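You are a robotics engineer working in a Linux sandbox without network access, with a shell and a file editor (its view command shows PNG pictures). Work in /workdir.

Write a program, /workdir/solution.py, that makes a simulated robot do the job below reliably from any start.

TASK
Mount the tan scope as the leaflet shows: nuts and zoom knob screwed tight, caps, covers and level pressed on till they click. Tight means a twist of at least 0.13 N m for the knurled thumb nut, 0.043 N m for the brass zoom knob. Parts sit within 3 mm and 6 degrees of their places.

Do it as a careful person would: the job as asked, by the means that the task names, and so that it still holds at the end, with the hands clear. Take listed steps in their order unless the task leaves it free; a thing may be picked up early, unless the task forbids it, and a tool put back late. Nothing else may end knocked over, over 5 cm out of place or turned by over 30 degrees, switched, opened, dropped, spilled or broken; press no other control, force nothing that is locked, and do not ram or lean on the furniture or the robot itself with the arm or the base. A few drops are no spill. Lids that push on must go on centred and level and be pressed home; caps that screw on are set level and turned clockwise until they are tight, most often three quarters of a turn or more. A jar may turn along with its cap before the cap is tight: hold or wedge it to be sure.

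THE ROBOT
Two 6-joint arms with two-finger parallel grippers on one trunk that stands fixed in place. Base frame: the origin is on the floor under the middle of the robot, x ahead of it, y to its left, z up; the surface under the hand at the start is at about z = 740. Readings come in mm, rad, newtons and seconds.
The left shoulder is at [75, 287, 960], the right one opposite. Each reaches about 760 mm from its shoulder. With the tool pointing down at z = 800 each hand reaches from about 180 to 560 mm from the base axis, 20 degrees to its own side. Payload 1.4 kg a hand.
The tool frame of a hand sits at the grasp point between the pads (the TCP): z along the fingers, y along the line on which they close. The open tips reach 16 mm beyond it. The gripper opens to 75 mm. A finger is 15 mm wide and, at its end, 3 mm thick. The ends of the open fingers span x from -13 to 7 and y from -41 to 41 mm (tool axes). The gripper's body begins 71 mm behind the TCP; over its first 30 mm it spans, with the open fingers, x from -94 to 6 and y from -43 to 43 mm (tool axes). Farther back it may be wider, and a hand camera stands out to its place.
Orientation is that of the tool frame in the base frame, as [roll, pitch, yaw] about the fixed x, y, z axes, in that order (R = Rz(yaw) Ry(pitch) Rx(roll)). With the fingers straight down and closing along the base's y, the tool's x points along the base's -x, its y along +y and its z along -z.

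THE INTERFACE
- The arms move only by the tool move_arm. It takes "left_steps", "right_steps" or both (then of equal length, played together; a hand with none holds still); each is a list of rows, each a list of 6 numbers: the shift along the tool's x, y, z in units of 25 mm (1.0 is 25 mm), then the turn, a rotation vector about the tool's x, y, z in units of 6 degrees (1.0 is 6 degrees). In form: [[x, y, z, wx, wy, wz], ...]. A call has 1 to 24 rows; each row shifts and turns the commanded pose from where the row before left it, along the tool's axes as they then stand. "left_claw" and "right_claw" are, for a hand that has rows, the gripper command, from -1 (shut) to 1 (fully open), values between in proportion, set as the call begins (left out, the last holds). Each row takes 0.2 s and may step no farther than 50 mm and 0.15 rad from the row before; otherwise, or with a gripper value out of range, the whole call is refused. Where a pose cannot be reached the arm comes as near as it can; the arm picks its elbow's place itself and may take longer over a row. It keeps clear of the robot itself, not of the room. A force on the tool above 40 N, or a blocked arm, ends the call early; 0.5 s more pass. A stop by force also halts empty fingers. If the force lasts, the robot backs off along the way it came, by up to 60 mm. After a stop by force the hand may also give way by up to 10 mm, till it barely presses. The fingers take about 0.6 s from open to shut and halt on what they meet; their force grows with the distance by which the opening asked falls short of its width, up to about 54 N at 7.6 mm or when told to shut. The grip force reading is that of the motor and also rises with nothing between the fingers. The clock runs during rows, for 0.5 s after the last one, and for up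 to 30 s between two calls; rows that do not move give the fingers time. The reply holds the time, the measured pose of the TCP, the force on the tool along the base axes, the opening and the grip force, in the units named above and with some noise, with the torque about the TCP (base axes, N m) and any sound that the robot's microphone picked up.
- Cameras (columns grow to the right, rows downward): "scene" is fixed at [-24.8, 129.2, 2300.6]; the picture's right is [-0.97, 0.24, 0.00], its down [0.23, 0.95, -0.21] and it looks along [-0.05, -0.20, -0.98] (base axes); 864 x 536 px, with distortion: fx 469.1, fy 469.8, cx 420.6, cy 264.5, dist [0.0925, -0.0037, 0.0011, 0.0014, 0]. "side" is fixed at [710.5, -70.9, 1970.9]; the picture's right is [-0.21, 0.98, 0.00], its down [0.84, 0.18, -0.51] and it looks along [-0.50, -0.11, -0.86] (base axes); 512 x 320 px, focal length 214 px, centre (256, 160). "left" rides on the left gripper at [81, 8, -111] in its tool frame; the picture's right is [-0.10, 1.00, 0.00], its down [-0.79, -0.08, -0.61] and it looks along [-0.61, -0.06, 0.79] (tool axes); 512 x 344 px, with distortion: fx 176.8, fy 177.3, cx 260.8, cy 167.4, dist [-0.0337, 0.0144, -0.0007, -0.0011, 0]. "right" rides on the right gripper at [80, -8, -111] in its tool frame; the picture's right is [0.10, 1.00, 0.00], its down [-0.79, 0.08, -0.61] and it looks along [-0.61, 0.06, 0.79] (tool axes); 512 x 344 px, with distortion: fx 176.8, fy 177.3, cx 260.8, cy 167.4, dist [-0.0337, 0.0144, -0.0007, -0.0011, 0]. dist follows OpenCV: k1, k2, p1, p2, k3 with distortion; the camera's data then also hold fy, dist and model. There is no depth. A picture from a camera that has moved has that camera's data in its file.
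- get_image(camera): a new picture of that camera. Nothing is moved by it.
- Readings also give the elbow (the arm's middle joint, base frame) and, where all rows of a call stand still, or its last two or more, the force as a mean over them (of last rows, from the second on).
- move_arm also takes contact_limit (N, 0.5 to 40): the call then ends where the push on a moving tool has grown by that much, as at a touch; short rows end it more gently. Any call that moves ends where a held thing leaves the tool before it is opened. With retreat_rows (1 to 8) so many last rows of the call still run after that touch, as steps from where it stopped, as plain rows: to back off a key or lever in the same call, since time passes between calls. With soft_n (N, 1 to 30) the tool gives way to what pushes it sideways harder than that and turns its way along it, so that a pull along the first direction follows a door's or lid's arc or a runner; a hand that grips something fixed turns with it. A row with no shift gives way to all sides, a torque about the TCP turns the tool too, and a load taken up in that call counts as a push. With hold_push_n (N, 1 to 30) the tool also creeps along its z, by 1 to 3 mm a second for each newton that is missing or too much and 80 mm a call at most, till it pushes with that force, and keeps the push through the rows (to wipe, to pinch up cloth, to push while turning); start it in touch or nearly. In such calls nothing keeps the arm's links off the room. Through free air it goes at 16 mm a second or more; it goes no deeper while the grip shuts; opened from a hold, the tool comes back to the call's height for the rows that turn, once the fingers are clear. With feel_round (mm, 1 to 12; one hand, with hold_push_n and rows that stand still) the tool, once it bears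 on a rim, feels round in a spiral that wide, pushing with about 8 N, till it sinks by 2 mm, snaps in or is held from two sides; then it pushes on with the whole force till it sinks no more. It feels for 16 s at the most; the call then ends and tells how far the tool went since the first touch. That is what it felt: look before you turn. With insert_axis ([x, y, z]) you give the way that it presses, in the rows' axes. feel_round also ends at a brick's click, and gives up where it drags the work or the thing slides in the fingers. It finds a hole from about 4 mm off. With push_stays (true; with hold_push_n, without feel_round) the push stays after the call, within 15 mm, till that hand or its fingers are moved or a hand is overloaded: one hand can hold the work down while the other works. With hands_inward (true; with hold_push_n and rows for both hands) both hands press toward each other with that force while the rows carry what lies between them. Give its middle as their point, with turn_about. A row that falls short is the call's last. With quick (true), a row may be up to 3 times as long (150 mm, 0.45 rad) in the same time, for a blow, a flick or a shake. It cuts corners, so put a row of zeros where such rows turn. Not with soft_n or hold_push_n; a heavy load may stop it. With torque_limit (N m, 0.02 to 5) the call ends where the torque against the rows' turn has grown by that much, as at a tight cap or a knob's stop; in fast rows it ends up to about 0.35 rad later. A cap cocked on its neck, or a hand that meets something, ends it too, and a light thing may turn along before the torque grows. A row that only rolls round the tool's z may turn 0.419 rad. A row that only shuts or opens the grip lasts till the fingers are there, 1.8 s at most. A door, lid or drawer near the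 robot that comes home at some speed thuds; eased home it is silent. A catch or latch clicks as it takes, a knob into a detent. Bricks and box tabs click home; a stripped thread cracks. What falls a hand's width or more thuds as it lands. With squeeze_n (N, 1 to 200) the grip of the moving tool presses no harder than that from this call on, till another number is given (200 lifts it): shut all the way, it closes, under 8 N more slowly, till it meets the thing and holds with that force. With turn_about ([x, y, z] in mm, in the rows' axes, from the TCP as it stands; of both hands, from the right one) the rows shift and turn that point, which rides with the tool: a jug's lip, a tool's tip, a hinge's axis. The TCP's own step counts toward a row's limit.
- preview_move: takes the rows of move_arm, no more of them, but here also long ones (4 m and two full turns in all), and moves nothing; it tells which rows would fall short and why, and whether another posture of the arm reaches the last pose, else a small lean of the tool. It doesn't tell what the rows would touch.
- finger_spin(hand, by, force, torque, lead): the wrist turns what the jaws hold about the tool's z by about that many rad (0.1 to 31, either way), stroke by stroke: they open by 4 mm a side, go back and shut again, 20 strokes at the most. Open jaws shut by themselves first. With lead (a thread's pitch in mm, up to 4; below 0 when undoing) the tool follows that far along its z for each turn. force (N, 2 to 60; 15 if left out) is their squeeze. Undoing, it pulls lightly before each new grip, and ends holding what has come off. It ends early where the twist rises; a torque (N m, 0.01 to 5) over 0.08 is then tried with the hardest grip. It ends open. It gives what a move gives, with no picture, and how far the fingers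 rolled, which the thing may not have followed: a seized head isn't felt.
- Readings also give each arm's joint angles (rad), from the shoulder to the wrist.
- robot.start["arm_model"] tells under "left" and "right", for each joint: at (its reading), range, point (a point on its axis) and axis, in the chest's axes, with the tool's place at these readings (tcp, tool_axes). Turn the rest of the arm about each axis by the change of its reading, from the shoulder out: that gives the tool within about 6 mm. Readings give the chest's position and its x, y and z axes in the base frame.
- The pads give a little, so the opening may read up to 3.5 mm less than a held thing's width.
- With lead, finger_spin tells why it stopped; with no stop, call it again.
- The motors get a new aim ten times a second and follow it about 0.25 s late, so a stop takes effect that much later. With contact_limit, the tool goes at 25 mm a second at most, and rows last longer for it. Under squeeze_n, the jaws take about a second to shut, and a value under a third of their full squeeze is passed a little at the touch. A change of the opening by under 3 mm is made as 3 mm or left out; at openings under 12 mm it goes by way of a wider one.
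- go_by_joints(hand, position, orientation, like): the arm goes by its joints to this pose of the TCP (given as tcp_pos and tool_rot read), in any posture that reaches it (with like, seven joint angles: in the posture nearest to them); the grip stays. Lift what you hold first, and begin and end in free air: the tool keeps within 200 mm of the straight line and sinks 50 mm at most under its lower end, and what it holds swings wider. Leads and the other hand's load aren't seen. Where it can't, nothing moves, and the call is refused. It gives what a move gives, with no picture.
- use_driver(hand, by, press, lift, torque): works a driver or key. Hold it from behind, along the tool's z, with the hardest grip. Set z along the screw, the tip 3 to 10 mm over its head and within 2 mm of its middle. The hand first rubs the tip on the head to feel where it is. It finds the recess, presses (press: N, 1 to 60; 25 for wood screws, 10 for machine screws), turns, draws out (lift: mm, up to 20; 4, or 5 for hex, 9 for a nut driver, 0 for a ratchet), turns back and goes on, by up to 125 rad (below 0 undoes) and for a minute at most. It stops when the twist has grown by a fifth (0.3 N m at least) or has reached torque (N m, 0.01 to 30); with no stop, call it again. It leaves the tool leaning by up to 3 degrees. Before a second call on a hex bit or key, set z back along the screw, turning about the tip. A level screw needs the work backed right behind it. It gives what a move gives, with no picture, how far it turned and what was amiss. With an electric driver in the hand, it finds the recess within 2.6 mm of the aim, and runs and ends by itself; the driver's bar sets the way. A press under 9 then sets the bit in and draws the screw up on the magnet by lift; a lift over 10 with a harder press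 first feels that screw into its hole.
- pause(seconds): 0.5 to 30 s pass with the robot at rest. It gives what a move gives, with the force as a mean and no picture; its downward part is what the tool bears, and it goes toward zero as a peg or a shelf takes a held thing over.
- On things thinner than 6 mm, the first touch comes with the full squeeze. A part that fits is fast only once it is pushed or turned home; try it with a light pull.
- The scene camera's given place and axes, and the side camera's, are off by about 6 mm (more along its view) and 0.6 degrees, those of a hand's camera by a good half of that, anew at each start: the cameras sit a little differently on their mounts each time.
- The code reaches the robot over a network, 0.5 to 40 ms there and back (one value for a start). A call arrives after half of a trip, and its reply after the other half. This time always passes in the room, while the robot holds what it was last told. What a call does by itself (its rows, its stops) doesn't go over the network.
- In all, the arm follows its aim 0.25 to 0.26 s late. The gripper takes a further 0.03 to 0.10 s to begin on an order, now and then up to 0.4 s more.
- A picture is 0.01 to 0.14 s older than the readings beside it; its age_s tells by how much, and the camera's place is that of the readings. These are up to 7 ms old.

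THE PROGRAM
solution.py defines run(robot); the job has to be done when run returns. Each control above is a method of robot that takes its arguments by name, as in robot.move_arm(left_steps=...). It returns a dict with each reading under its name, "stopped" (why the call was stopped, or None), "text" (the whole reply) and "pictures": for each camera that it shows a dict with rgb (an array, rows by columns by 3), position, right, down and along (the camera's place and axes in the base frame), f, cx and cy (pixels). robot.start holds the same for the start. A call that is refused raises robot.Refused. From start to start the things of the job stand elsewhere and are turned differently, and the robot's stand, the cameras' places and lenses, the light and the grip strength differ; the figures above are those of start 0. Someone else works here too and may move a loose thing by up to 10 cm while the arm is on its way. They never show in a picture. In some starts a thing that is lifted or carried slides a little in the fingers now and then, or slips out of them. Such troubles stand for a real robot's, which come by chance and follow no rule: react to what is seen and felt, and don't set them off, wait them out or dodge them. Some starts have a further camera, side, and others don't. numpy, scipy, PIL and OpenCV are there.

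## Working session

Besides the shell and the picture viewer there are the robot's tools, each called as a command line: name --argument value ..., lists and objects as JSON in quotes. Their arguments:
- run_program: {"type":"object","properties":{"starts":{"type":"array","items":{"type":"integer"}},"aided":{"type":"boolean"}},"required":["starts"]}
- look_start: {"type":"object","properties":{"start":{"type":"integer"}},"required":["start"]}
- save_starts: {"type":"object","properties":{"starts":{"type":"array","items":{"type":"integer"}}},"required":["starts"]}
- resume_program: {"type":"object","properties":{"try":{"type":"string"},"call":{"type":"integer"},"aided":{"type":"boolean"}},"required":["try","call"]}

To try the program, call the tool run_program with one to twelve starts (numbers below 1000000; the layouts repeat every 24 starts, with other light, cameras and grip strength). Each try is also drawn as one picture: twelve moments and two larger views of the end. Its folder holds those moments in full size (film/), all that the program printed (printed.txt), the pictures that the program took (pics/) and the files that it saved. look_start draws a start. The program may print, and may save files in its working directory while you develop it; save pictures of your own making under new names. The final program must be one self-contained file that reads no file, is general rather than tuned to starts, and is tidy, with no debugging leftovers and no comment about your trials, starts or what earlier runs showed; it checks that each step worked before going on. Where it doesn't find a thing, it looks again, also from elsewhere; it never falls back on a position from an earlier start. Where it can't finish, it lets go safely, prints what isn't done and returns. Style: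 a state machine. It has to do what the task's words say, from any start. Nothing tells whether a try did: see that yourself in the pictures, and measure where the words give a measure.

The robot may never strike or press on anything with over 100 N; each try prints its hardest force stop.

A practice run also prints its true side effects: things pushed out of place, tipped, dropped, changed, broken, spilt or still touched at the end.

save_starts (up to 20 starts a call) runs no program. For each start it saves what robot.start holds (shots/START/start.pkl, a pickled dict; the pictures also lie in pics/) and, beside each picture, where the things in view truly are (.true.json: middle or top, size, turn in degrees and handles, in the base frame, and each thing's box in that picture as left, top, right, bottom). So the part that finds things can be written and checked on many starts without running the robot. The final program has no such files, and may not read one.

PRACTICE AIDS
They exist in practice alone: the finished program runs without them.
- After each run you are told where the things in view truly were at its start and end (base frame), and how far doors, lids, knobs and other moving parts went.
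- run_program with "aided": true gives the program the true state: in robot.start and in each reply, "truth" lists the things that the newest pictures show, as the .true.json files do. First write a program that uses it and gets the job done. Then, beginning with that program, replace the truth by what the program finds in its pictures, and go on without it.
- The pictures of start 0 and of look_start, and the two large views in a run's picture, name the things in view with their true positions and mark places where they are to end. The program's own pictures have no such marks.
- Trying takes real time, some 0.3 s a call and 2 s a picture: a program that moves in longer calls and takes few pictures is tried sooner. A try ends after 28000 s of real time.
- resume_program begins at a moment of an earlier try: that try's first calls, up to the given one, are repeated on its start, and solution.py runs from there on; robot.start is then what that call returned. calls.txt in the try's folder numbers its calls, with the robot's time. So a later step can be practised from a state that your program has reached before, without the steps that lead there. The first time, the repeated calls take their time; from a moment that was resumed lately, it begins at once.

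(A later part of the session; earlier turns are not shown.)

```bash
cd /workdir; cat src/a_geom.py src/b_mesh.py src/d_vision.py
```

```text
import itertools
import math

import cv2
import numpy as np
from scipy.spatial.transform import Rotation

# ---------------------------------------------------------------------------
# Rigid motions. Poses are 4 x 4 matrices, lengths are millimetres.
# ---------------------------------------------------------------------------

DEG = math.pi / 180
X, Y, Z = np.eye(3)
DOWN = np.diag([-1.0, 1.0, -1.0])


def norm(v):
    return float(np.linalg.norm(v))


def unit(v):
    v = np.asarray(v, float)
    return v / np.maximum(np.linalg.norm(v, axis=-1, keepdims=True), 1e-12)


def turn(vector):
    """Rotation matrix of a rotation vector."""
    return cv2.Rodrigues(np.array(vector, float))[0]


def rotvec(matrix):
    return Rotation.from_matrix(matrix[:3, :3]).as_rotvec()


def rot(axis, degrees):
    return turn(np.asarray(axis) * degrees * DEG)


def pose(position=(0, 0, 0), rotation=None):
    result = np.eye(4)
    result[:3, 3] = position
    if rotation is not None:
        result[:3, :3] = rotation
    return result


def inverse(frame):
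    return pose(-frame[:3, :3].T @ frame[:3, 3], frame[:3, :3].T)


def apply(frame, points):
    return np.asarray(points, float) @ frame[:3, :3].T + frame[:3, 3]


def shifted(frame, shift):
    return pose(frame[:3, 3] + shift, frame[:3, :3])


def nudged(frame, twist):
    """The frame shifted and turned about its own origin, along the outer axes."""
    return pose(frame[:3, 3] + twist[:3], turn(twist[3:]) @ frame[:3, :3])


def twist_between(start, end):
    return np.r_[end[:3, 3] - start[:3, 3], rotvec(end[:3, :3] @ start[:3, :3].T)]


def angle_between(a, b):
    return math.degrees(math.acos(np.clip(unit(a) @ unit(b), -1, 1)))


def align(a, b):
    """Smallest rotation that takes direction a to direction b."""
    axis = np.cross(unit(a), unit(b))
    if norm(axis) < 1e-9:
        axis = np.cross(a, X if abs(unit(a)[0]) < 0.9 else Y)
    return rot(unit(axis), angle_between(a, b))


def hand_axes(yaw=0.0, lean=0.0, side=0.0):
    """Tool axes: fingers down, leaned away from the camera, then yawed."""
    return rot(Z, yaw) @ rot(Y, -lean) @ rot(X, side) @ DOWN


# ---------------------------------------------------------------------------
# Triangle meshes
# ---------------------------------------------------------------------------

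# Each material under neutral light: its colour, how much its brightness and its hue vary,
# and how strongly its brightness flickers from pixel to pixel.
LOOKS = {
    "unknown": ((115, 112, 108), 9.0, 9.0, 8),
    "table": ((160, 124, 84), 0.26, 0.05, 9),
    "green": ((127, 142, 119), 0.20, 0.025, 5),
    "black": ((37, 37, 38), 0.33, 0.05, 6),
    "steel": ((106, 107, 108), 0.42, 0.04, 35),
    "plate": ((89, 91, 94), 0.30, 0.035, 5),
    "tan": ((125, 102, 68), 0.27, 0.04, 7),
    "brass": ((114, 88, 28), 0.32, 0.09, 14),
    "orange": ((132, 60, 23), 0.36, 0.11, 7),
    "red": ((120, 37, 32), 0.30, 0.12, 7),
    "lime": ((165, 185, 72), 0.25, 0.12, 12),
    "wood": ((112, 88, 56), 0.36, 0.05, 7),
    "finger": ((42, 41, 37), 0.42, 0.07, 5),
    "hole": ((18, 17, 17), 0.45, 0.15, 6),
    "label": ((165, 158, 146), 0.30, 0.05, 20),
}
MATERIAL = {name: index for index, name in enumerate(LOOKS)}


class Solid:
    """Triangles with one material each; 'quiet' solids hide things but give no edges."""

    def __init__(self, vertices, faces, materials, quiet=False):
        self.vertices = np.array(vertices, float)
        self.faces = np.array(faces, int)
        self.materials = np.array([MATERIAL[name] for name in materials])
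        self.quiet = quiet

    def at(self, position=(0, 0, 0), rotation=None):
        self.vertices = apply(pose(position, rotation), self.vertices)
        return self


def lathe(profile, material, sides=32, quiet=False):
    """Solid of revolution about z; the (radius, z) profile runs anticlockwise."""
    names = [material] * (len(profile) - 1) if isinstance(material, str) else material
    angles = np.arange(sides) * 2 * math.pi / sides
    vertices, rings = [], []
    for radius, height in profile:
        count = sides if radius > 0 else 1
        rings.append(len(vertices) + np.arange(sides + 1) % count)
        vertices += [(radius * math.cos(a), radius * math.sin(a), height) for a in angles[:count]]
    faces, materials = [], []
    for low, high, name in zip(rings, rings[1:], names):
        for k in range(sides):
            for face in ((low[k], low[k + 1], high[k + 1]), (low[k], high[k + 1], high[k])):
                if len(set(face)) == 3:
                    faces.append(face)
                    materials.append(name)
    return Solid(vertices, faces, materials, quiet)


def rod(radius, low, high, material, sides=24, quiet=False):
    return lathe([(0, low), (radius, low), (radius, high), (0, high)], material, sides, quiet)


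def ear_triangles(outline):
    """Triangulates a simple anticlockwise polygon."""
    def area(a, b, c):
        return (b[0] - a[0]) * (c[1] - a[1]) - (b[1] - a[1]) * (c[0] - a[0])

    left, triangles = list(range(len(outline))), []
    while len(left) > 3:
        for k in range(len(left)):
            ear = left[k - 2], left[k - 1], left[k]
            a, b, c = (outline[i] for i in ear)
            others = (outline[i] for i in left if i not in ear)
            if area(a, b, c) > 1e-6 and not any(
                    min(area(a, b, p), area(b, c, p), area(c, a, p)) > -1e-6 for p in others):
                break
        triangles.append(ear)
        left.remove(ear[1])
    return triangles + [tuple(left)]


def prism(outline, low, high, material, quiet=False):
    """An anticlockwise (x, z) outline drawn out along y; the two ends may be lists."""
    n = len(outline)
    lows, highs = np.broadcast_to(low, n), np.broadcast_to(high, n)
    vertices = [(x, y, z) for ends in (lows, highs) for (x, z), y in zip(outline, ends)]
    faces = []
    for a, b, c in ear_triangles(outline):
        faces += [(a, b, c), (n + a, n + c, n + b)]
    for a in range(n):
        b = (a + 1) % n
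        faces += [(a, n + a, n + b), (a, n + b, b)]
    return Solid(vertices, faces, [material] * len(faces), quiet)


def block(xs, ys, zs, material, quiet=False):
    outline = [(xs[0], zs[0]), (xs[1], zs[0]), (xs[1], zs[1]), (xs[0], zs[1])]
    return prism(outline, ys[0], ys[1], material, quiet)


def loft(sections, material, quiet=False):
    """A solid through rectangles (z, x from, x to, y from, y to), lowest z first."""
    vertices = [(x, y, z) for z, x0, x1, y0, y1 in sections
                for x, y in ((x0, y0), (x1, y0), (x1, y1), (x0, y1))]
    top = len(vertices) - 4
    faces = [(0, 2, 1), (0, 3, 2), (top, top + 1, top + 2), (top, top + 2, top + 3)]
    for base, k in itertools.product(range(0, top, 4), range(4)):
        a, b = base + k, base + (k + 1) % 4
        faces += [(a, b, b + 4), (a, b + 4, a + 4)]
    return Solid(vertices, faces, [material] * len(faces), quiet)


def arc(radius, start, end, centre_z=0.0, steps=12):
    return [(radius * math.cos(a), centre_z + radius * math.sin(a))
            for a in np.linspace(start, end, steps + 1)]


class Mesh:
    """Several solids as one shape, with the edges that can show in a picture."""

    def __init__(self, solids):
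        starts = np.cumsum([0] + [len(solid.vertices) for solid in solids])
        self.vertices = np.vstack([solid.vertices for solid in solids])
        self.faces = np.vstack([solid.faces + start for solid, start in zip(solids, starts)])
        self.materials = np.concatenate([solid.materials for solid in solids])
        quiet = np.concatenate([[solid.quiet] * len(solid.faces) for solid in solids])
        corners = self.vertices[self.faces]
        self.normals = unit(np.cross(corners[:, 1] - corners[:, 0], corners[:, 2] - corners[:, 0]))
        self.centre = (self.vertices.min(0) + self.vertices.max(0)) / 2
        self.radius = np.linalg.norm(self.vertices - self.centre, axis=1).max()
        sides = {}
        for index in np.flatnonzero(~quiet):
            a, b, c = self.faces[index]
            for edge in ((a, b), (b, c), (c, a)):
                sides.setdefault((min(edge), max(edge)), []).append(index)
        table = np.array([edge + tuple(pair) for edge, pair in sides.items() if len(pair) == 2],
                         int).reshape(-1, 4)
        bend = (self.normals[table[:, 2]] * self.normals[table[:, 3]]).sum(1)
        painted = self.materials[table[:, 2]] != self.materials[table[:, 3]]
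        keep = painted | (bend < 0.9999)
        self.edges, self.edge_faces = table[keep, :2], table[keep, 2:]
        self.sharp = (painted | (bend < math.cos(40 * DEG)))[keep]


# ---------------------------------------------------------------------------
# Pictures: projection, ray casting and edge matching
# ---------------------------------------------------------------------------

# Brightness and two colour differences.
TO_OPPONENT = np.array([[0.33, 0.34, 0.33], [1.0, -1.0, 0.0], [0.45, 0.45, -0.9]])
PALETTE = np.array([look[0] for look in LOOKS.values()], float) @ TO_OPPONENT.T
SHADE_SPREAD, HUE_SPREAD, FLICKER = np.array([look[1:] for look in LOOKS.values()], float).T


def tone(opponent):
    """Log brightness and hue of colours."""
    bright = np.maximum(opponent[..., :1], 0) + 25
    return np.concatenate([np.log(bright), opponent[..., 1:] / bright], -1)


def misfit(tones, material, slack=0.0):
    """Squared distance of tones from a material's, in units of its spread."""
    gap = tones - tone(PALETTE)[material]
    return ((gap[..., 0] / SHADE_SPREAD[material]) ** 2
            + (gap[..., 1] ** 2 + gap[..., 2] ** 2) / (HUE_SPREAD[material] + slack) ** 2)


def edge_filters():
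    """For each pair of materials: the colour mix that rises by 1 from the first to the
    second, and how far that step stands out of the flicker."""
    step = PALETTE[None] - PALETTE[:, None]
    doubt = (SHADE_SPREAD * (PALETTE[:, 0] + 25)) ** 2
    doubt = np.minimum(doubt[None] + doubt[:, None], 1e4)
    step[..., 0] *= np.clip(1 - 0.8 * doubt / np.maximum(step[..., 0] ** 2, 1), 0, 1)
    noise = np.full(step.shape, 3.5 ** 2)
    noise[..., 0] = (FLICKER[None] ** 2 + FLICKER[:, None] ** 2) / 2
    power = (step ** 2 / noise).sum(-1)
    filters = step / noise / np.maximum(power, 1)[..., None]
    power[0, :] = power[:, 0] = 0
    return filters, np.sqrt(power)


EDGE_FILTER, EDGE_POWER = edge_filters()


class Picture:
    """One camera picture with its lens model."""

    def __init__(self, data):
        self.rgb = np.asarray(data["rgb"], np.float32)
        self.height, self.width = self.rgb.shape[:2]
        self.focal = np.array([data["f"], data.get("fy", data["f"])], float)
        self.centre = np.array([data["cx"], data["cy"]], float) - 0.5
        self.dist = np.array(data.get("dist", np.zeros(5)), float)
        axes = np.array([data["right"], data["down"], data["along"]], float).T
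        self.given = pose(data["position"], Rotation.from_matrix(axes).as_matrix())
        self.balance(np.ones(3))

    def balance(self, gain):
        """Takes the camera's brightness and colour cast out."""
        self.colour = cv2.GaussianBlur(self.rgb * np.float32(gain), (0, 0), 0.5)
        self.opponent = self.colour @ np.float32(TO_OPPONENT.T)

    def pixels(self, flat):
        """Pixels of points (x / z, y / z) of the camera's frame."""
        k1, k2, p1, p2, k3 = self.dist
        x, y = flat[..., 0], flat[..., 1]
        r2 = np.minimum(x * x + y * y, 4.0)
        scale = 1 + r2 * (k1 + r2 * (k2 + r2 * k3))
        bent = np.stack([x * scale + 2 * p1 * x * y + p2 * (r2 + 2 * x * x),
                         y * scale + p1 * (r2 + 2 * y * y) + 2 * p2 * x * y], -1)
        return bent * self.focal + self.centre

    def flat(self, pixels):
        pixels = np.asarray(pixels, float)
        flat = (pixels - self.centre) / self.focal
        for _ in range(6):
            flat = flat + (pixels - self.pixels(flat)) / self.focal
        return flat

    def inside(self, pixels, margin=2):
        return ((pixels >= margin) & (pixels < np.array([self.width, self.height]) - 1 - margin)).all(-1)

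    def sample(self, image, pixels):
        """Image values at an (n, m, 2) array of pixels."""
        pixels = np.float32(pixels)
        return cv2.remap(image, pixels[..., 0], pixels[..., 1], cv2.INTER_CUBIC,
                         borderMode=cv2.BORDER_REPLICATE)


def flatten(points):
    return points[..., :2] / np.maximum(points[..., 2:], 1e-3)


def rays_of(flat):
    return np.concatenate([flat, np.ones(flat.shape[:-1] + (1,))], -1)


def cast(bodies, flat):
    """First hit of each ray on (mesh, pose in the camera's frame) pairs.

    Gives the depth, the body's index (-1 for none), the material and the normal.
    """
    rays = np.float32(rays_of(flat))
    lengths = np.linalg.norm(rays, axis=1)
    depth = np.full(len(rays), np.inf)
    owner = np.full(len(rays), -1)
    material = np.zeros(len(rays), int)
    normal = np.zeros((len(rays), 3))
    for index, (mesh, frame) in enumerate(bodies):
        centre = apply(frame, mesh.centre)
        gap = centre @ centre - mesh.radius ** 2
        near = np.flatnonzero(rays @ centre > lengths * math.sqrt(gap)) if gap > 0 else np.arange(len(rays))
        if not len(near):
            continue
        corners = apply(frame, mesh.vertices)[mesh.faces]
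        normals = mesh.normals @ frame[:3, :3].T
        offsets = (normals * corners[:, 0]).sum(1)
        front = np.flatnonzero((offsets < -1e-6) & (corners[..., 2].max(1) > 1))
        if not len(front):
            continue
        corners = corners[front]
        walls = np.float32(unit(np.cross(corners, np.roll(corners, -1, 1))))
        for chunk in np.array_split(near, 1 + len(near) * len(front) // 400000):
            bundle = rays[chunk]
            hit = bundle @ walls[:, 0].T < 1e-6
            hit &= bundle @ walls[:, 1].T < 1e-6
            hit &= bundle @ walls[:, 2].T < 1e-6
            ray, face = np.nonzero(hit)
            ray, face = chunk[ray], front[face]
            distance = offsets[face] / np.minimum((rays[ray] * normals[face]).sum(1), -1e-9)
            order = np.argsort(-distance)
            order = order[distance[order] < depth[ray[order]]]
            ray, face = ray[order], face[order]
            depth[ray], owner[ray] = distance[order], index
            material[ray], normal[ray] = mesh.materials[face], normals[face]
    return depth, owner, material, normal


def edge_samples(mesh, frame, picture, spacing):
    """Points along the outlines and creases of a mesh: their edges and places along these."""
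    vertices = apply(frame, mesh.vertices)
    facing = ((mesh.normals @ frame[:3, :3].T) * vertices[mesh.faces[:, 0]]).sum(1) < 0
    first, second = facing[mesh.edge_faces].T
    chosen = np.flatnonzero((first != second) | (mesh.sharp & first))
    start, end = vertices[mesh.edges[chosen, 0]], vertices[mesh.edges[chosen, 1]]
    ahead = np.maximum(start[:, 2], end[:, 2]) > 25
    chosen, start, end = chosen[ahead], start[ahead], end[ahead]
    with np.errstate(divide="ignore", invalid="ignore"):
        cut = (25 - start[:, 2]) / (end[:, 2] - start[:, 2])
    low, high = np.where(start[:, 2] < 25, cut, 0.0), np.where(end[:, 2] < 25, cut, 1.0)
    a, b = start + low[:, None] * (end - start), start + high[:, None] * (end - start)
    length = np.linalg.norm(flatten(a) - flatten(b), axis=1) * picture.focal[0]
    total = np.r_[0, np.cumsum(np.minimum(length / spacing, 150))]
    marks = np.arange(0.5, total[-1])
    k = np.searchsorted(total, marks) - 1
    share = (marks - total[k]) / (total[k + 1] - total[k])
    share = share / b[k, 2] / (share / b[k, 2] + (1 - share) / a[k, 2])
    return chosen[k], low[k] + share * (high[k] - low[k])


def edge_points(mesh, edges, along):
    start, end = mesh.vertices[mesh.edges[edges, 0]], mesh.vertices[mesh.edges[edges, 1]]
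    return start + along[:, None] * (end - start), end - start


class Edges:
    """The visible model edges of a scene, each with its match strength across the edge."""

    STEP = 0.5

    def __init__(self, picture, bodies, spacings, reach):
        """spacings maps the index of each body to be matched to its sample spacing in pixels."""
        self.picture = picture
        rows = []
        for index, spacing in spacings.items():
            mesh, frame = bodies[index]
            edges, along = edge_samples(mesh, frame, picture, spacing)
            local, tangent = edge_points(mesh, edges, along)
            rows.append((np.full(len(edges), index), edges, along, local,
                         apply(frame, local), tangent @ frame[:3, :3].T))
        self.owner, self.edge, self.along, self.local, self.points, tangent = (
            np.concatenate(column) for column in zip(*rows))
        self.flat = flatten(self.points)
        run = unit(tangent[:, :2] - self.flat * tangent[:, 2:])
        self.across = np.stack([-run[:, 1], run[:, 0]], 1)
        self.keep(picture.inside(picture.pixels(self.flat)) & (np.abs(self.flat) < 1.8).all(1))
        self.keep(cast(bodies, self.flat)[0] > self.points[:, 2] - 1.0)
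        self.offsets = np.arange(-reach, reach + 0.01, self.STEP)
        self.strength = self.trust = np.zeros((0, len(self.offsets)))
        self.weight = np.zeros(0)
        if len(self.owner):
            self.measure(bodies)

    def keep(self, mask):
        for name, value in vars(self).items():
            if name != "offsets" and isinstance(value, np.ndarray):
                setattr(self, name, value[mask])

    def beside(self, offsets):
        steps = np.asarray(offsets)[None, :, None] / self.picture.focal[0]
        return self.flat[:, None] + steps * self.across[:, None]

    def measure(self, bodies):
        count = len(self.owner)
        depth, owner, material, normal = cast(bodies, self.beside([-2.4, -0.8, 0.8, 2.4]).reshape(-1, 2))
        depth, owner, material = (value.reshape(count, 4) for value in (depth, owner, material))
        normal = normal.reshape(count, 4, 3)
        wide = np.arange(self.offsets[0] - 2, self.offsets[-1] + 2.01, self.STEP)
        pixels = self.picture.pixels(self.beside(wide))
        line = self.picture.sample(self.picture.opponent, pixels)
        first, second = material[:, 1], material[:, 2]
        slope = line[:, 6:-2] - line[:, 2:-6]
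        unsure = EDGE_POWER[first, second] < 4
        signed = np.maximum(np.einsum("nmc,nc->nm", slope, EDGE_FILTER[first, second]), 0)
        either = np.linalg.norm(slope, axis=2) / (25 + 2 * (FLICKER[first] + FLICKER[second]))[:, None]
        tones = tone(line)
        slack = 0.1 * np.linalg.norm(tone(PALETTE)[first, 1:] - tone(PALETTE)[second, 1:], axis=1)[:, None]
        doubt = misfit(tones[:, :-8], first[:, None], slack) + misfit(tones[:, 8:], second[:, None], slack)
        strength = np.where(unsure[:, None], either, signed)
        self.trust = 1 / (1 + (doubt / 14) ** 2)
        self.strength = strength * self.picture.inside(pixels[:, 4:-4], 1)
        self.materials = material[:, 1:3]
        plain = material[:, 1] == material[:, 2]
        flush = plain & ((normal[:, 1] * normal[:, 2]).sum(1) > 0.8)
        crowded = ((material[:, 0] != material[:, 1]) | (material[:, 2] != material[:, 3]))
        hidden = ((depth[:, 1:3] < self.points[:, 2:] - 3) & (owner[:, 1:3] != self.owner[:, None])).any(1)
        self.weight = np.where(plain, 0.25, 1.0) * np.where(crowded, 0.4, 1.0) * np.where(unsure & ~plain, 0.4, 1.0)
        self.keep(~flush & ~hidden)

    def match(self, guess, spread):
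        """Where the edge lies across each sample, near the guess, and how clearly it shows."""
        strength = self.strength
        peak = np.zeros(strength.shape, bool)
        peak[:, 1:-1] = (strength[:, 1:-1] >= strength[:, :-2]) & (strength[:, 1:-1] > strength[:, 2:])
        away = (self.offsets[None] - guess[:, None]) / np.reshape(spread, (-1, 1))
        best = np.argmax(np.minimum(strength, 0.6) * self.trust * peak * np.exp(-0.5 * away ** 2), 1)
        rows = np.arange(len(best))
        best = np.clip(best, 1, len(self.offsets) - 2)
        left, middle, right = strength[rows, best - 1], strength[rows, best], strength[rows, best + 1]
        fine = np.clip(0.5 * (left - right) / np.minimum(left - 2 * middle + right, -1e-6), -1, 1)
        clarity = np.clip((middle - 0.08) / 0.25, 0, 1) * self.trust[rows, best] * peak[rows, best]
        return self.offsets[best] + fine * self.STEP, clarity

    def shift_of(self, points):
        """How far the samples have moved across their edges when they lie at these points."""
        return ((flatten(points) - self.flat) * self.across).sum(-1) * self.picture.focal[0]

    def gradient(self, points):
        """Pixels across the edge per millimetre along the camera's axes."""
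        lateral = self.across * self.picture.focal[0] / points[:, 2:]
        return np.c_[lateral, -(lateral * flatten(points)).sum(1)]
```

```bash
cd /workdir; cat dev/lib0.py dev/pm.py dev/errm.py
```

```text
import numpy as np, pickle, time, os
from scipy.spatial.transform import Rotation as Rot
np.set_printoptions(precision=2, suppress=True, linewidth=170)
DOWN=np.diag([-1.,1,-1])
def rv(v): return Rot.from_rotvec(v).as_matrix()
def rx(d): return rv([np.radians(d),0,0])
def ry(d): return rv([0,np.radians(d),0])
def rz(d): return rv([0,0,np.radians(d)])
def logR(R): return Rot.from_matrix(R).as_rotvec()
def ori(yaw=0,pitch=0,roll=0):
    "pitch>0: fingers lean forward"
    return rz(yaw)@ry(-pitch)@rx(roll)@DOWN
LO=np.array([-2.58,-1.53,0.3,-1.53,0.035,-2.05]); HI=np.array([3.01,2.05,3.05,1.53,3.1,2.05])
def fk(side,q):
    s=1 if side=='right' else -1
    Y=lambda a: rv([0,a,0])
    R1=rv([0,0,s*q[0]]); ph=q[1]+q[2]+q[3]-np.pi
    W=np.array([60,-300*s,960])+R1@(np.array([20,0,0])+Y(q[1])@[0,0,264]+Y(q[1]+q[2]-np.pi/2)@[245,0,60]+Y(ph)@[0,0,-74])
    R=R1@Y(ph)@rv([-s*(q[4]-np.pi/2),0,0])@rv([0,0,-s*q[5]])@DOWN
    return W+R@[44,0,166.3],R
def ik(side,p,R):
    s=1 if side=='right' else -1
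    W=p-R@[44,0,166.3]-[60,-300*s,960]
    a=np.arctan2(W[1],W[0])
    ph,b,c=Rot.from_matrix(rv([0,0,-a])@R@DOWN).as_euler('YXZ')
    u=np.hypot(W[0],W[1])-20+74*np.sin(ph); v=W[2]+74*np.cos(ph)
    l1,l2=264,np.hypot(245,60); D=np.hypot(u,v)
    ce=(D*D-l1*l1-l2*l2)/(2*l1*l2)
    if abs(ce)>1: return None
    e=np.arccos(ce); q2=np.arctan2(u,v)-np.arctan2(l2*np.sin(e),l1+l2*np.cos(e))
    q4=e+np.arctan2(60,245)
    return np.array([s*a,q2,q4,ph+np.pi-q2-q4,np.pi/2-s*b,-s*c])
def margin(side,p,R):
    q=ik(side,np.array(p,float),R)
    return -9 if q is None else min((q-LO).min(),(HI-q).min())
LOG=[]
class Arm:
    def __init__(s,robot,side):
        s.r=robot; s.side=side; s.take(robot.start); s.cp,s.cR=s.p.copy(),s.R.copy()
    def take(s,d):
        s.d=d; k=s.side
        s.p=np.array(d[k+'_tcp_pos'],float); s.R=Rot.from_euler('xyz',d[k+'_tool_rot']).as_matrix()
        s.q=np.delete(d[k+'_joint angles'],2); s.f=np.array(d[k+'_contact_force']); s.w=d[k+'_gripper_width']
    def rows(s,p,R,step=25,ang=0.12):
        w=logR(s.cR.T@R); n=int(max(1,np.ceil(np.linalg.norm(p-s.cp)/step),np.ceil(np.linalg.norm(w)/ang)))
        out=[]; d=(p-s.cp)/n; Rk=s.cR
        for i in range(n):
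            out.append(list(Rk.T@d/25)+list(np.degrees(w/n)/6)); Rk=Rk@rv(w/n)
        return out
    def go(s,p,R=None,claw=None,step=25,ang=0.12,**kw):
        p=np.array(p,float); R=s.cR if R is None else R
        rows=s.rows(p,R,step,ang)
        for i in range(0,len(rows),24):
            a={s.side+'_steps':rows[i:i+24]}
            if claw is not None: a[s.side+'_claw']=claw
            d=s.r.move_arm(**a,**kw); s.take(d)
            if d['stopped']: print('STOP',d['stopped']); break
        s.cp,s.cR=p,R
        if d['stopped'] or np.linalg.norm(s.p-p)>8: s.cp,s.cR=s.p.copy(),s.R.copy()
        return d
    def rep(s,tag=''):
        print(tag,s.side,'t',s.d['time_s'],'cmd',s.cp,'err',s.p-s.cp,np.degrees(logR(s.R@s.cR.T)),'f',s.f,'q',s.q,'w',s.w)
    def snap(s,tag=''):
        d=s.r.get_image(camera=s.side)
        LOG.append(dict(side=s.side,tag=tag,pic=d['pictures'][s.side],p=s.p,R=s.R,q=s.q,w=s.w,truth=d.get('truth')))
        return d
def dump(): pickle.dump(LOG,open('log.pkl','wb'))
# parametric models for offline fitting
P0=dict(
 base_top=762, sad_top=810, sad_x=36, sad_y0=40, sad_y1=60, sad_bot=790, sad_r=15.2, axis_z=812, stud_x=28, stud_y=50, stud_r=2.5, stud_top=827,
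 beam_x=17, beam_y=66, beam_top=789, beam_bot=772, rail_x=10.5, rail_y=84, rail_top=774,
 s_tube=15, s_obj=26, s_c0=-78, s_c1=-120, s_ring0=-144, s_e0=75, s_e1=83, s_z0=85, s_z1=100, s_zr=22, s_eye=20.5, s_ring1=144,
 s_by=2, s_bh=18, s_bx=18, s_bz=18, s_tr=11, s_tz=33, s_sr=8.5, s_sx=31, s_ky=92, s_kz=27, s_kr=5, s_kh=2, s_in0=23, s_in1=17.5,
 cr_y0=-50, cr_y1=58, cr_h=7, cr_x=22, cr_top=786,
 n_r=10.3, n_sr=5.5, n_h=12, n_hole=2.5,
 k_r=7.3, k_z0=1, k_sr=5, k_z1=-9, k_tr=2,
 kb_x=11, kb_y=11, kb_top=767, lb_x=14,lb_y=8, lb_top=762, lb_cx=115, lb_cy=-370,
 peg_x0=-55, peg_x1=-5, peg_y0=-240, peg_y1=-290, peg_r=2, peg_top=760,
 st_t=6, st_ri=15.2, st_ro=20.5, st_c=-0.5, st_w=10, st_x=36, st_hole=3.2, seat_x=13, seat_z0=18, seat_z1=27, seat_hole=4.5, seat_w=10,
 l_x=15, l_y=8, l_z0=6, l_z1=18, l_vx=11, l_vy=3.3, l_vz=19, l_pr=4.5,
 lc_r=17, lc_h=21, lc_in=12, sc_r=14, sc_h=20, sc_in=9, bc_r=29, bc_h=18, bc_in=26.3, sv_r=23.5, sv_h=18, sv_in=21,
)
P0.update(s_end0=-152,s_end1=160,s_dx=0,s_dz=0,s_ring0=-146,s_ring1=154,s_z0=87,s_z1=102,s_ky=95,s_by=4,s_obj=27,base_top=766,sad_top=811,sad_y0=42,sad_y1=62,stud_x=29,stud_y=52,beam_top=792,beam_y=64,beam_bot=774,
 peg_x0=-65,peg_x1=-10,peg_y0=-231,peg_y1=-286,peg_top=762,lb_cx=102,lb_top=764,cr_y0=-59,cr_y1=59,cr_top=783,st_t=7,seat_x=11,l_z0=8,l_z1=19.5,l_vz=20,n_h=11,
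 lab_x0=-42,lab_x1=-22,lab_y0=-72,lab_y1=-10, tag_x0=-148,tag_x1=-128,tag_y0=-420,tag_y1=-310)
P0.update(s_end0=-161,s_end1=163,s_ring0=-151,s_ring1=153,s_obj=25.5,s_in0=23,s_z0=85,s_z1=101,s_ky=93,s_by=1,s_dz=.9,s_kz=28.5,s_e0=73,s_e1=81,n_sr=5.3,n_r=10.1,n_hole=2.2,peg_x0=-70,peg_y0=-230,peg_y1=-285,peg_top=764,cr_y0=-60,cr_y1=60,
 lab_x0=-43,lab_x1=-25,lab_y0=-70,lab_y1=0,tag_x0=-152,tag_x1=-136,tag_y0=-417,tag_y1=-305,l_pr=3,beam_bot=772,sc_in=9,bc_in=26,sv_in=21,
 w1_x0=15,w1_x1=22,w1_y=11,w1_z=757, w2_x0=12,w2_x1=19,w2_y=11,w2_z=757, w3_x0=10,w3_x1=16,w3_y=12,w3_z=756,cs_x=10,cs_y=10)
YAX=rot(X,-90)   # lathe z -> +y
def hole(r,x,z,y=0): return lathe([(r,0.05),(0,0.05)],'hole',16).at((x,y,z))
def disc(r,z,mat='hole',x=0,y=0): return rod(r,z-0.3,z+0.05,mat,16).at((x,y,0))
def m_board(p):
    s=[block((-155,155),(-430,430),(740,751.9),'wood',True),block((-155,155),(-430,430),(751.8,752),'green'),
       block((-45,45),(-100,100),(752,p['base_top']),'plate'),
       block((-p['rail_x'],p['rail_x']),(-p['rail_y'],p['rail_y']),(p['base_top'],p['rail_top']),'steel',True),
       block((-p['beam_x'],p['beam_x']),(-p['beam_y'],p['beam_y']),(p['beam_bot'],p['beam_top']),'black')]
    s+=[block((p['lab_x0'],p['lab_x1']),(p['lab_y0'],p['lab_y1']),(p['base_top']-.1,p['base_top']+.1),'label'),block((p['tag_x0'],p['tag_x1']),(p['tag_y0'],p['tag_y1']),(751.9,752.1),'label')]
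    a=math.asin((p['axis_z']-p['sad_top'])/p['sad_r'])
    out=[(-p['sad_x'],p['sad_bot']),(p['sad_x'],p['sad_bot']),(p['sad_x'],p['sad_top'])]+arc(p['sad_r'],-a,-math.pi+a,p['axis_z'])+[(-p['sad_x'],p['sad_top'])]
    for sy in (-1,1):
        s.append(prism(out,*sorted((sy*p['sad_y0'],sy*p['sad_y1'])),'black'))
        for sx in (-1,1): s.append(rod(p['stud_r'],p['sad_top'],p['stud_top'],'steel',16).at((sx*p['stud_x'],sy*p['stud_y'],0)))
    for x in (p['peg_x0'],p['peg_x1']):
        for y in (p['peg_y0'],p['peg_y1']): s.append(rod(p['peg_r'],752,p['peg_top'],'wood',12).at((x,y,0)))
    s.append(block((-20-p['kb_x'],-20+p['kb_x']),(-370-p['kb_y'],-370+p['kb_y']),(752,p['kb_top']),'wood'))
    s.append(block((p['lb_cx']-p['lb_x'],p['lb_cx']+p['lb_x']),(p['lb_cy']-p['lb_y'],p['lb_cy']+p['lb_y']),(752,p['lb_top']),'wood'))
    for k,c,R in (('w1',(-74,-164,0),None),('w2',(-59,364,0),None),('w3',(-70,281,0),rot(Z,90))):
        for xs in ((p[k+'_x0'],p[k+'_x1']),(-p[k+'_x1'],-p[k+'_x0'])): s.append(block(xs,(-p[k+'_y'],p[k+'_y']),(752,p[k+'_z']),'wood').at(c,R))
    s.append(block((110-p['cs_x'],110+p['cs_x']),(215-p['cs_y'],215+p['cs_y']),(752,768),'wood'))
    for y in (p['cr_y0'],p['cr_y1']):
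        o=[(-p['cr_x'],752),(p['cr_x'],752),(p['cr_x'],p['cr_top']),(15.3,p['cr_top']),(15.3,771),(-15.3,771),(-15.3,p['cr_top']),(-p['cr_x'],p['cr_top'])]
        s.append(prism(o,215+y-p['cr_h'],215+y+p['cr_h'],'wood').at((110,0,0)))
    return s
def m_table(p): return [block((-260,700),(-900,900),(720,740),'table',True)]
def m_scope(p):
    r=p['s_tube']
    a,b=p['s_end0'],p['s_end1']
    prof=[(0,a+8),(p['s_in0'],a+8),(p['s_in0'],a),(p['s_obj'],a),(p['s_obj'],p['s_ring0']),(p['s_obj'],p['s_c1']),(r,p['s_c0']),(r,p['s_e0']),(p['s_eye'],p['s_e1']),(p['s_eye'],p['s_z0']),(p['s_zr'],p['s_z0']),(p['s_zr'],p['s_z1']),(p['s_eye'],p['s_z1']),(p['s_eye'],p['s_ring1']),(p['s_eye'],b),(p['s_in1'],b),(p['s_in1'],b-6),(0,b-6)]
    m=['hole','hole','black','black','tan','tan','tan','tan','tan','black','black','black','tan','black','black','hole','hole']
    by=p['s_by']
    return [q.at((p['s_dx'],0,p['s_dz'])) for q in [lathe(prof,m).at(rotation=YAX),block((-p['s_bx'],p['s_bx']),(by-p['s_bh'],by+p['s_bh']),(-p['s_bz'],p['s_bz']),'tan'),
      rod(p['s_tr'],p['s_bz'],p['s_tz'],'brass').at((0,by,0)),rod(p['s_sr'],p['s_bx'],p['s_sx'],'brass').at((0,by,0),rot(Y,-90)),
      rod(p['s_kr'],21,p['s_kz'],'tan',16).at((0,p['s_ky'],0)),disc(p['s_kh'],p['s_kz'],y=p['s_ky'])]]
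def m_nut(p):
    z=14.5-p['n_h']
    return [lathe([(0,-14.4),(p['n_hole'],-14.5),(p['n_sr'],-14.5),(p['n_sr'],z),(p['n_r'],z),(p['n_r'],14.5),(0,14.5)],['hole']+['steel']*5,24)]
def m_knob(p):
    return [lathe([(0,-17),(p['k_tr'],-17),(p['k_tr'],p['k_z1']),(p['k_sr'],p['k_z1']),(p['k_sr'],p['k_z0']),(p['k_r'],p['k_z0']),(p['k_r'],17),(0,17)],['steel']*2+['brass']*5,20)]
def m_strap(p,seat=False):
    a=math.asin(-p['st_c']/p['st_ri']); b=math.asin((p['st_t']-p['st_c'])/p['st_ro']); x=p['st_x']
    o=[(-x,0)]+arc(p['st_ri'],math.pi-a,a,p['st_c'])+[(x,0),(x,p['st_t'])]+arc(p['st_ro'],b,math.pi-b,p['st_c'])+[(-x,p['st_t'])]
    s=[prism(o,-p['st_w'],p['st_w'],'black')]+[disc(p['st_hole'],p['st_t'],x=k*p['stud_x']) for k in (-1,1)]
    if seat: s+=[block((-p['seat_x'],p['seat_x']),(-p['seat_w'],p['seat_w']),(p['seat_z0'],p['seat_z1']),'red'),disc(p['seat_hole'],p['seat_z1'])]
    return s
def m_level(p):
    return [block((-p['l_x'],p['l_x']),(-p['l_y'],p['l_y']),(p['l_z0'],p['l_z1']),'red'),block((-p['l_vx'],p['l_vx']),(-p['l_vy'],p['l_vy']),(p['l_z1']-1,p['l_vz']),'lime'),rod(p['l_pr'],0,p['l_z0'],'black',16)]
def cup(r,h,ri,mat): return [lathe([(0,h/2-2.5),(ri,h/2-2.5),(ri,-h/2),(r,-h/2),(r,h/2),(0,h/2)],mat)]
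MODELS={'board':m_board,'table':m_table,'scope':m_scope,'nut':m_nut,'knob':m_knob,'plain':m_strap,'red':lambda p:m_strap(p,True),'level':m_level,
 'lcap':lambda p:cup(p['lc_r'],p['lc_h'],p['lc_in'],'black'),'scap':lambda p:cup(p['sc_r'],p['sc_h'],p['sc_in'],'black'),
 'bcov':lambda p:cup(p['bc_r'],p['bc_h'],p['bc_in'],'orange'),'scov':lambda p:cup(p['sv_r'],p['sv_h'],p['sv_in'],'orange')}
def m_hand(w):
    S=[(-58,-92,6,w/2+2,w/2+24),(-42,-55,6,w/2+1.6,w/2+20),(-11.3,-28.4,6,w/2+.7,w/2+7.3),(14.7,-5.6,6,w/2-.1,w/2+2.6)]
    return [loft(S,'finger',True),loft([(z,a,b,-d,-c) for z,a,b,c,d in S],'finger',True),block((-94,7),(-65,65),(-200,-55),'finger',True)]
exec(open('/workdir/dev/ba.py').read())
P,V=pickle.load(open('/workdir/dev/PV.pkl','rb'))
def chain(side,q):
    s=1 if side=='right' else -1
    R1=turn([0,0,s*q[0]]); o=np.array([60,-300*s,960.]); ph=q[1]+q[2]+q[3]-np.pi
    p2=o+R1@[20,0,0]; p3=p2+R1@turn([0,q[1],0])@[0,0,264]; p4=p3+R1@turn([0,q[1]+q[2]-np.pi/2,0])@[245,0,60]
    R4=R1@turn([0,ph,0]); W=p4+R4@[0,0,-74]; R5=R4@turn([-s*(q[4]-np.pi/2),0,0]); R=R5@turn([0,0,-s*q[5]])@DOWN
    pts=np.array([o,p2,p3,p4,W,W]); ax=np.array([Z,R1[:,1],R1[:,1],R1[:,1],R4[:,0],R5[:,2]])
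    com=[(1.47,(p2+p3)/2,1),(0.98,(p3+p4)/2,2),(0.47,p4+R4@[30,0,-55],3),(0.4,W+R5@[0,0,-10],4),(0.7,W+R@[3,0,75],5)]
    tau=np.array([sum(m*9.81e-3*np.cross(c-pts[j],-Z)@ax[j] for m,c,k in com if k>=j) for j in range(6)])
    return pts,ax,tau
def reg(v):
    pts,ax,tau=chain(v.e['side'],v.e['q']); c=v.pic.given[:3,3]; R=v.pic.given[:3,:3]
    J=np.vstack([np.cross(ax,c-pts).T,ax.T]); Rc=np.kron(np.eye(2),R)
    return J,tau,Rc
if __name__=='__main__':
  for st in (7,9,2,16):
    for side in ('right','left'):
        W=[v for v in V if v.name[0]==st and v.e['side']==side and v.fit[1]>.33]
        for mode in (0,1):
            A=[];y=[];Wt=[]
            for v in W:
                J,tau,Rc=reg(v); A.append(np.c_[J,Rc,J*tau*mode]); y.append(twist_between(v.pic.given,v.T))
                Wt.append(np.linalg.inv(4*np.linalg.inv(v.H+np.diag([1e-2]*3+[100]*3))+np.diag([.5**2]*3+[.003**2]*3)))
            pr=np.diag(1/np.array([.03]*6+[3]*3+[.006]*3+[.01]*6)**2); w=np.ones(len(W))
            for it in range(5):
                x=np.linalg.solve(pr+sum(k*a.T@m@a for a,m,k in zip(A,Wt,w)),sum(k*a.T@m@b for a,m,b,k in zip(A,Wt,y,w)))
                r=np.array([b-a@x for a,b in zip(A,y)]); chi=np.array([q@m@q for q,m in zip(r,Wt)]); w=1/(1+chi/12)
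            print(st,side,len(W),'chi med %.1f'%np.median(chi),'res',np.median(abs(r[:,:3]),0),np.median(abs(r[:,3:]),0)/DEG,'off',x[:6]/DEG,'cam',x[6:9],x[9:12]/DEG,*(('c',x[12:]/DEG) if mode else ()))
```

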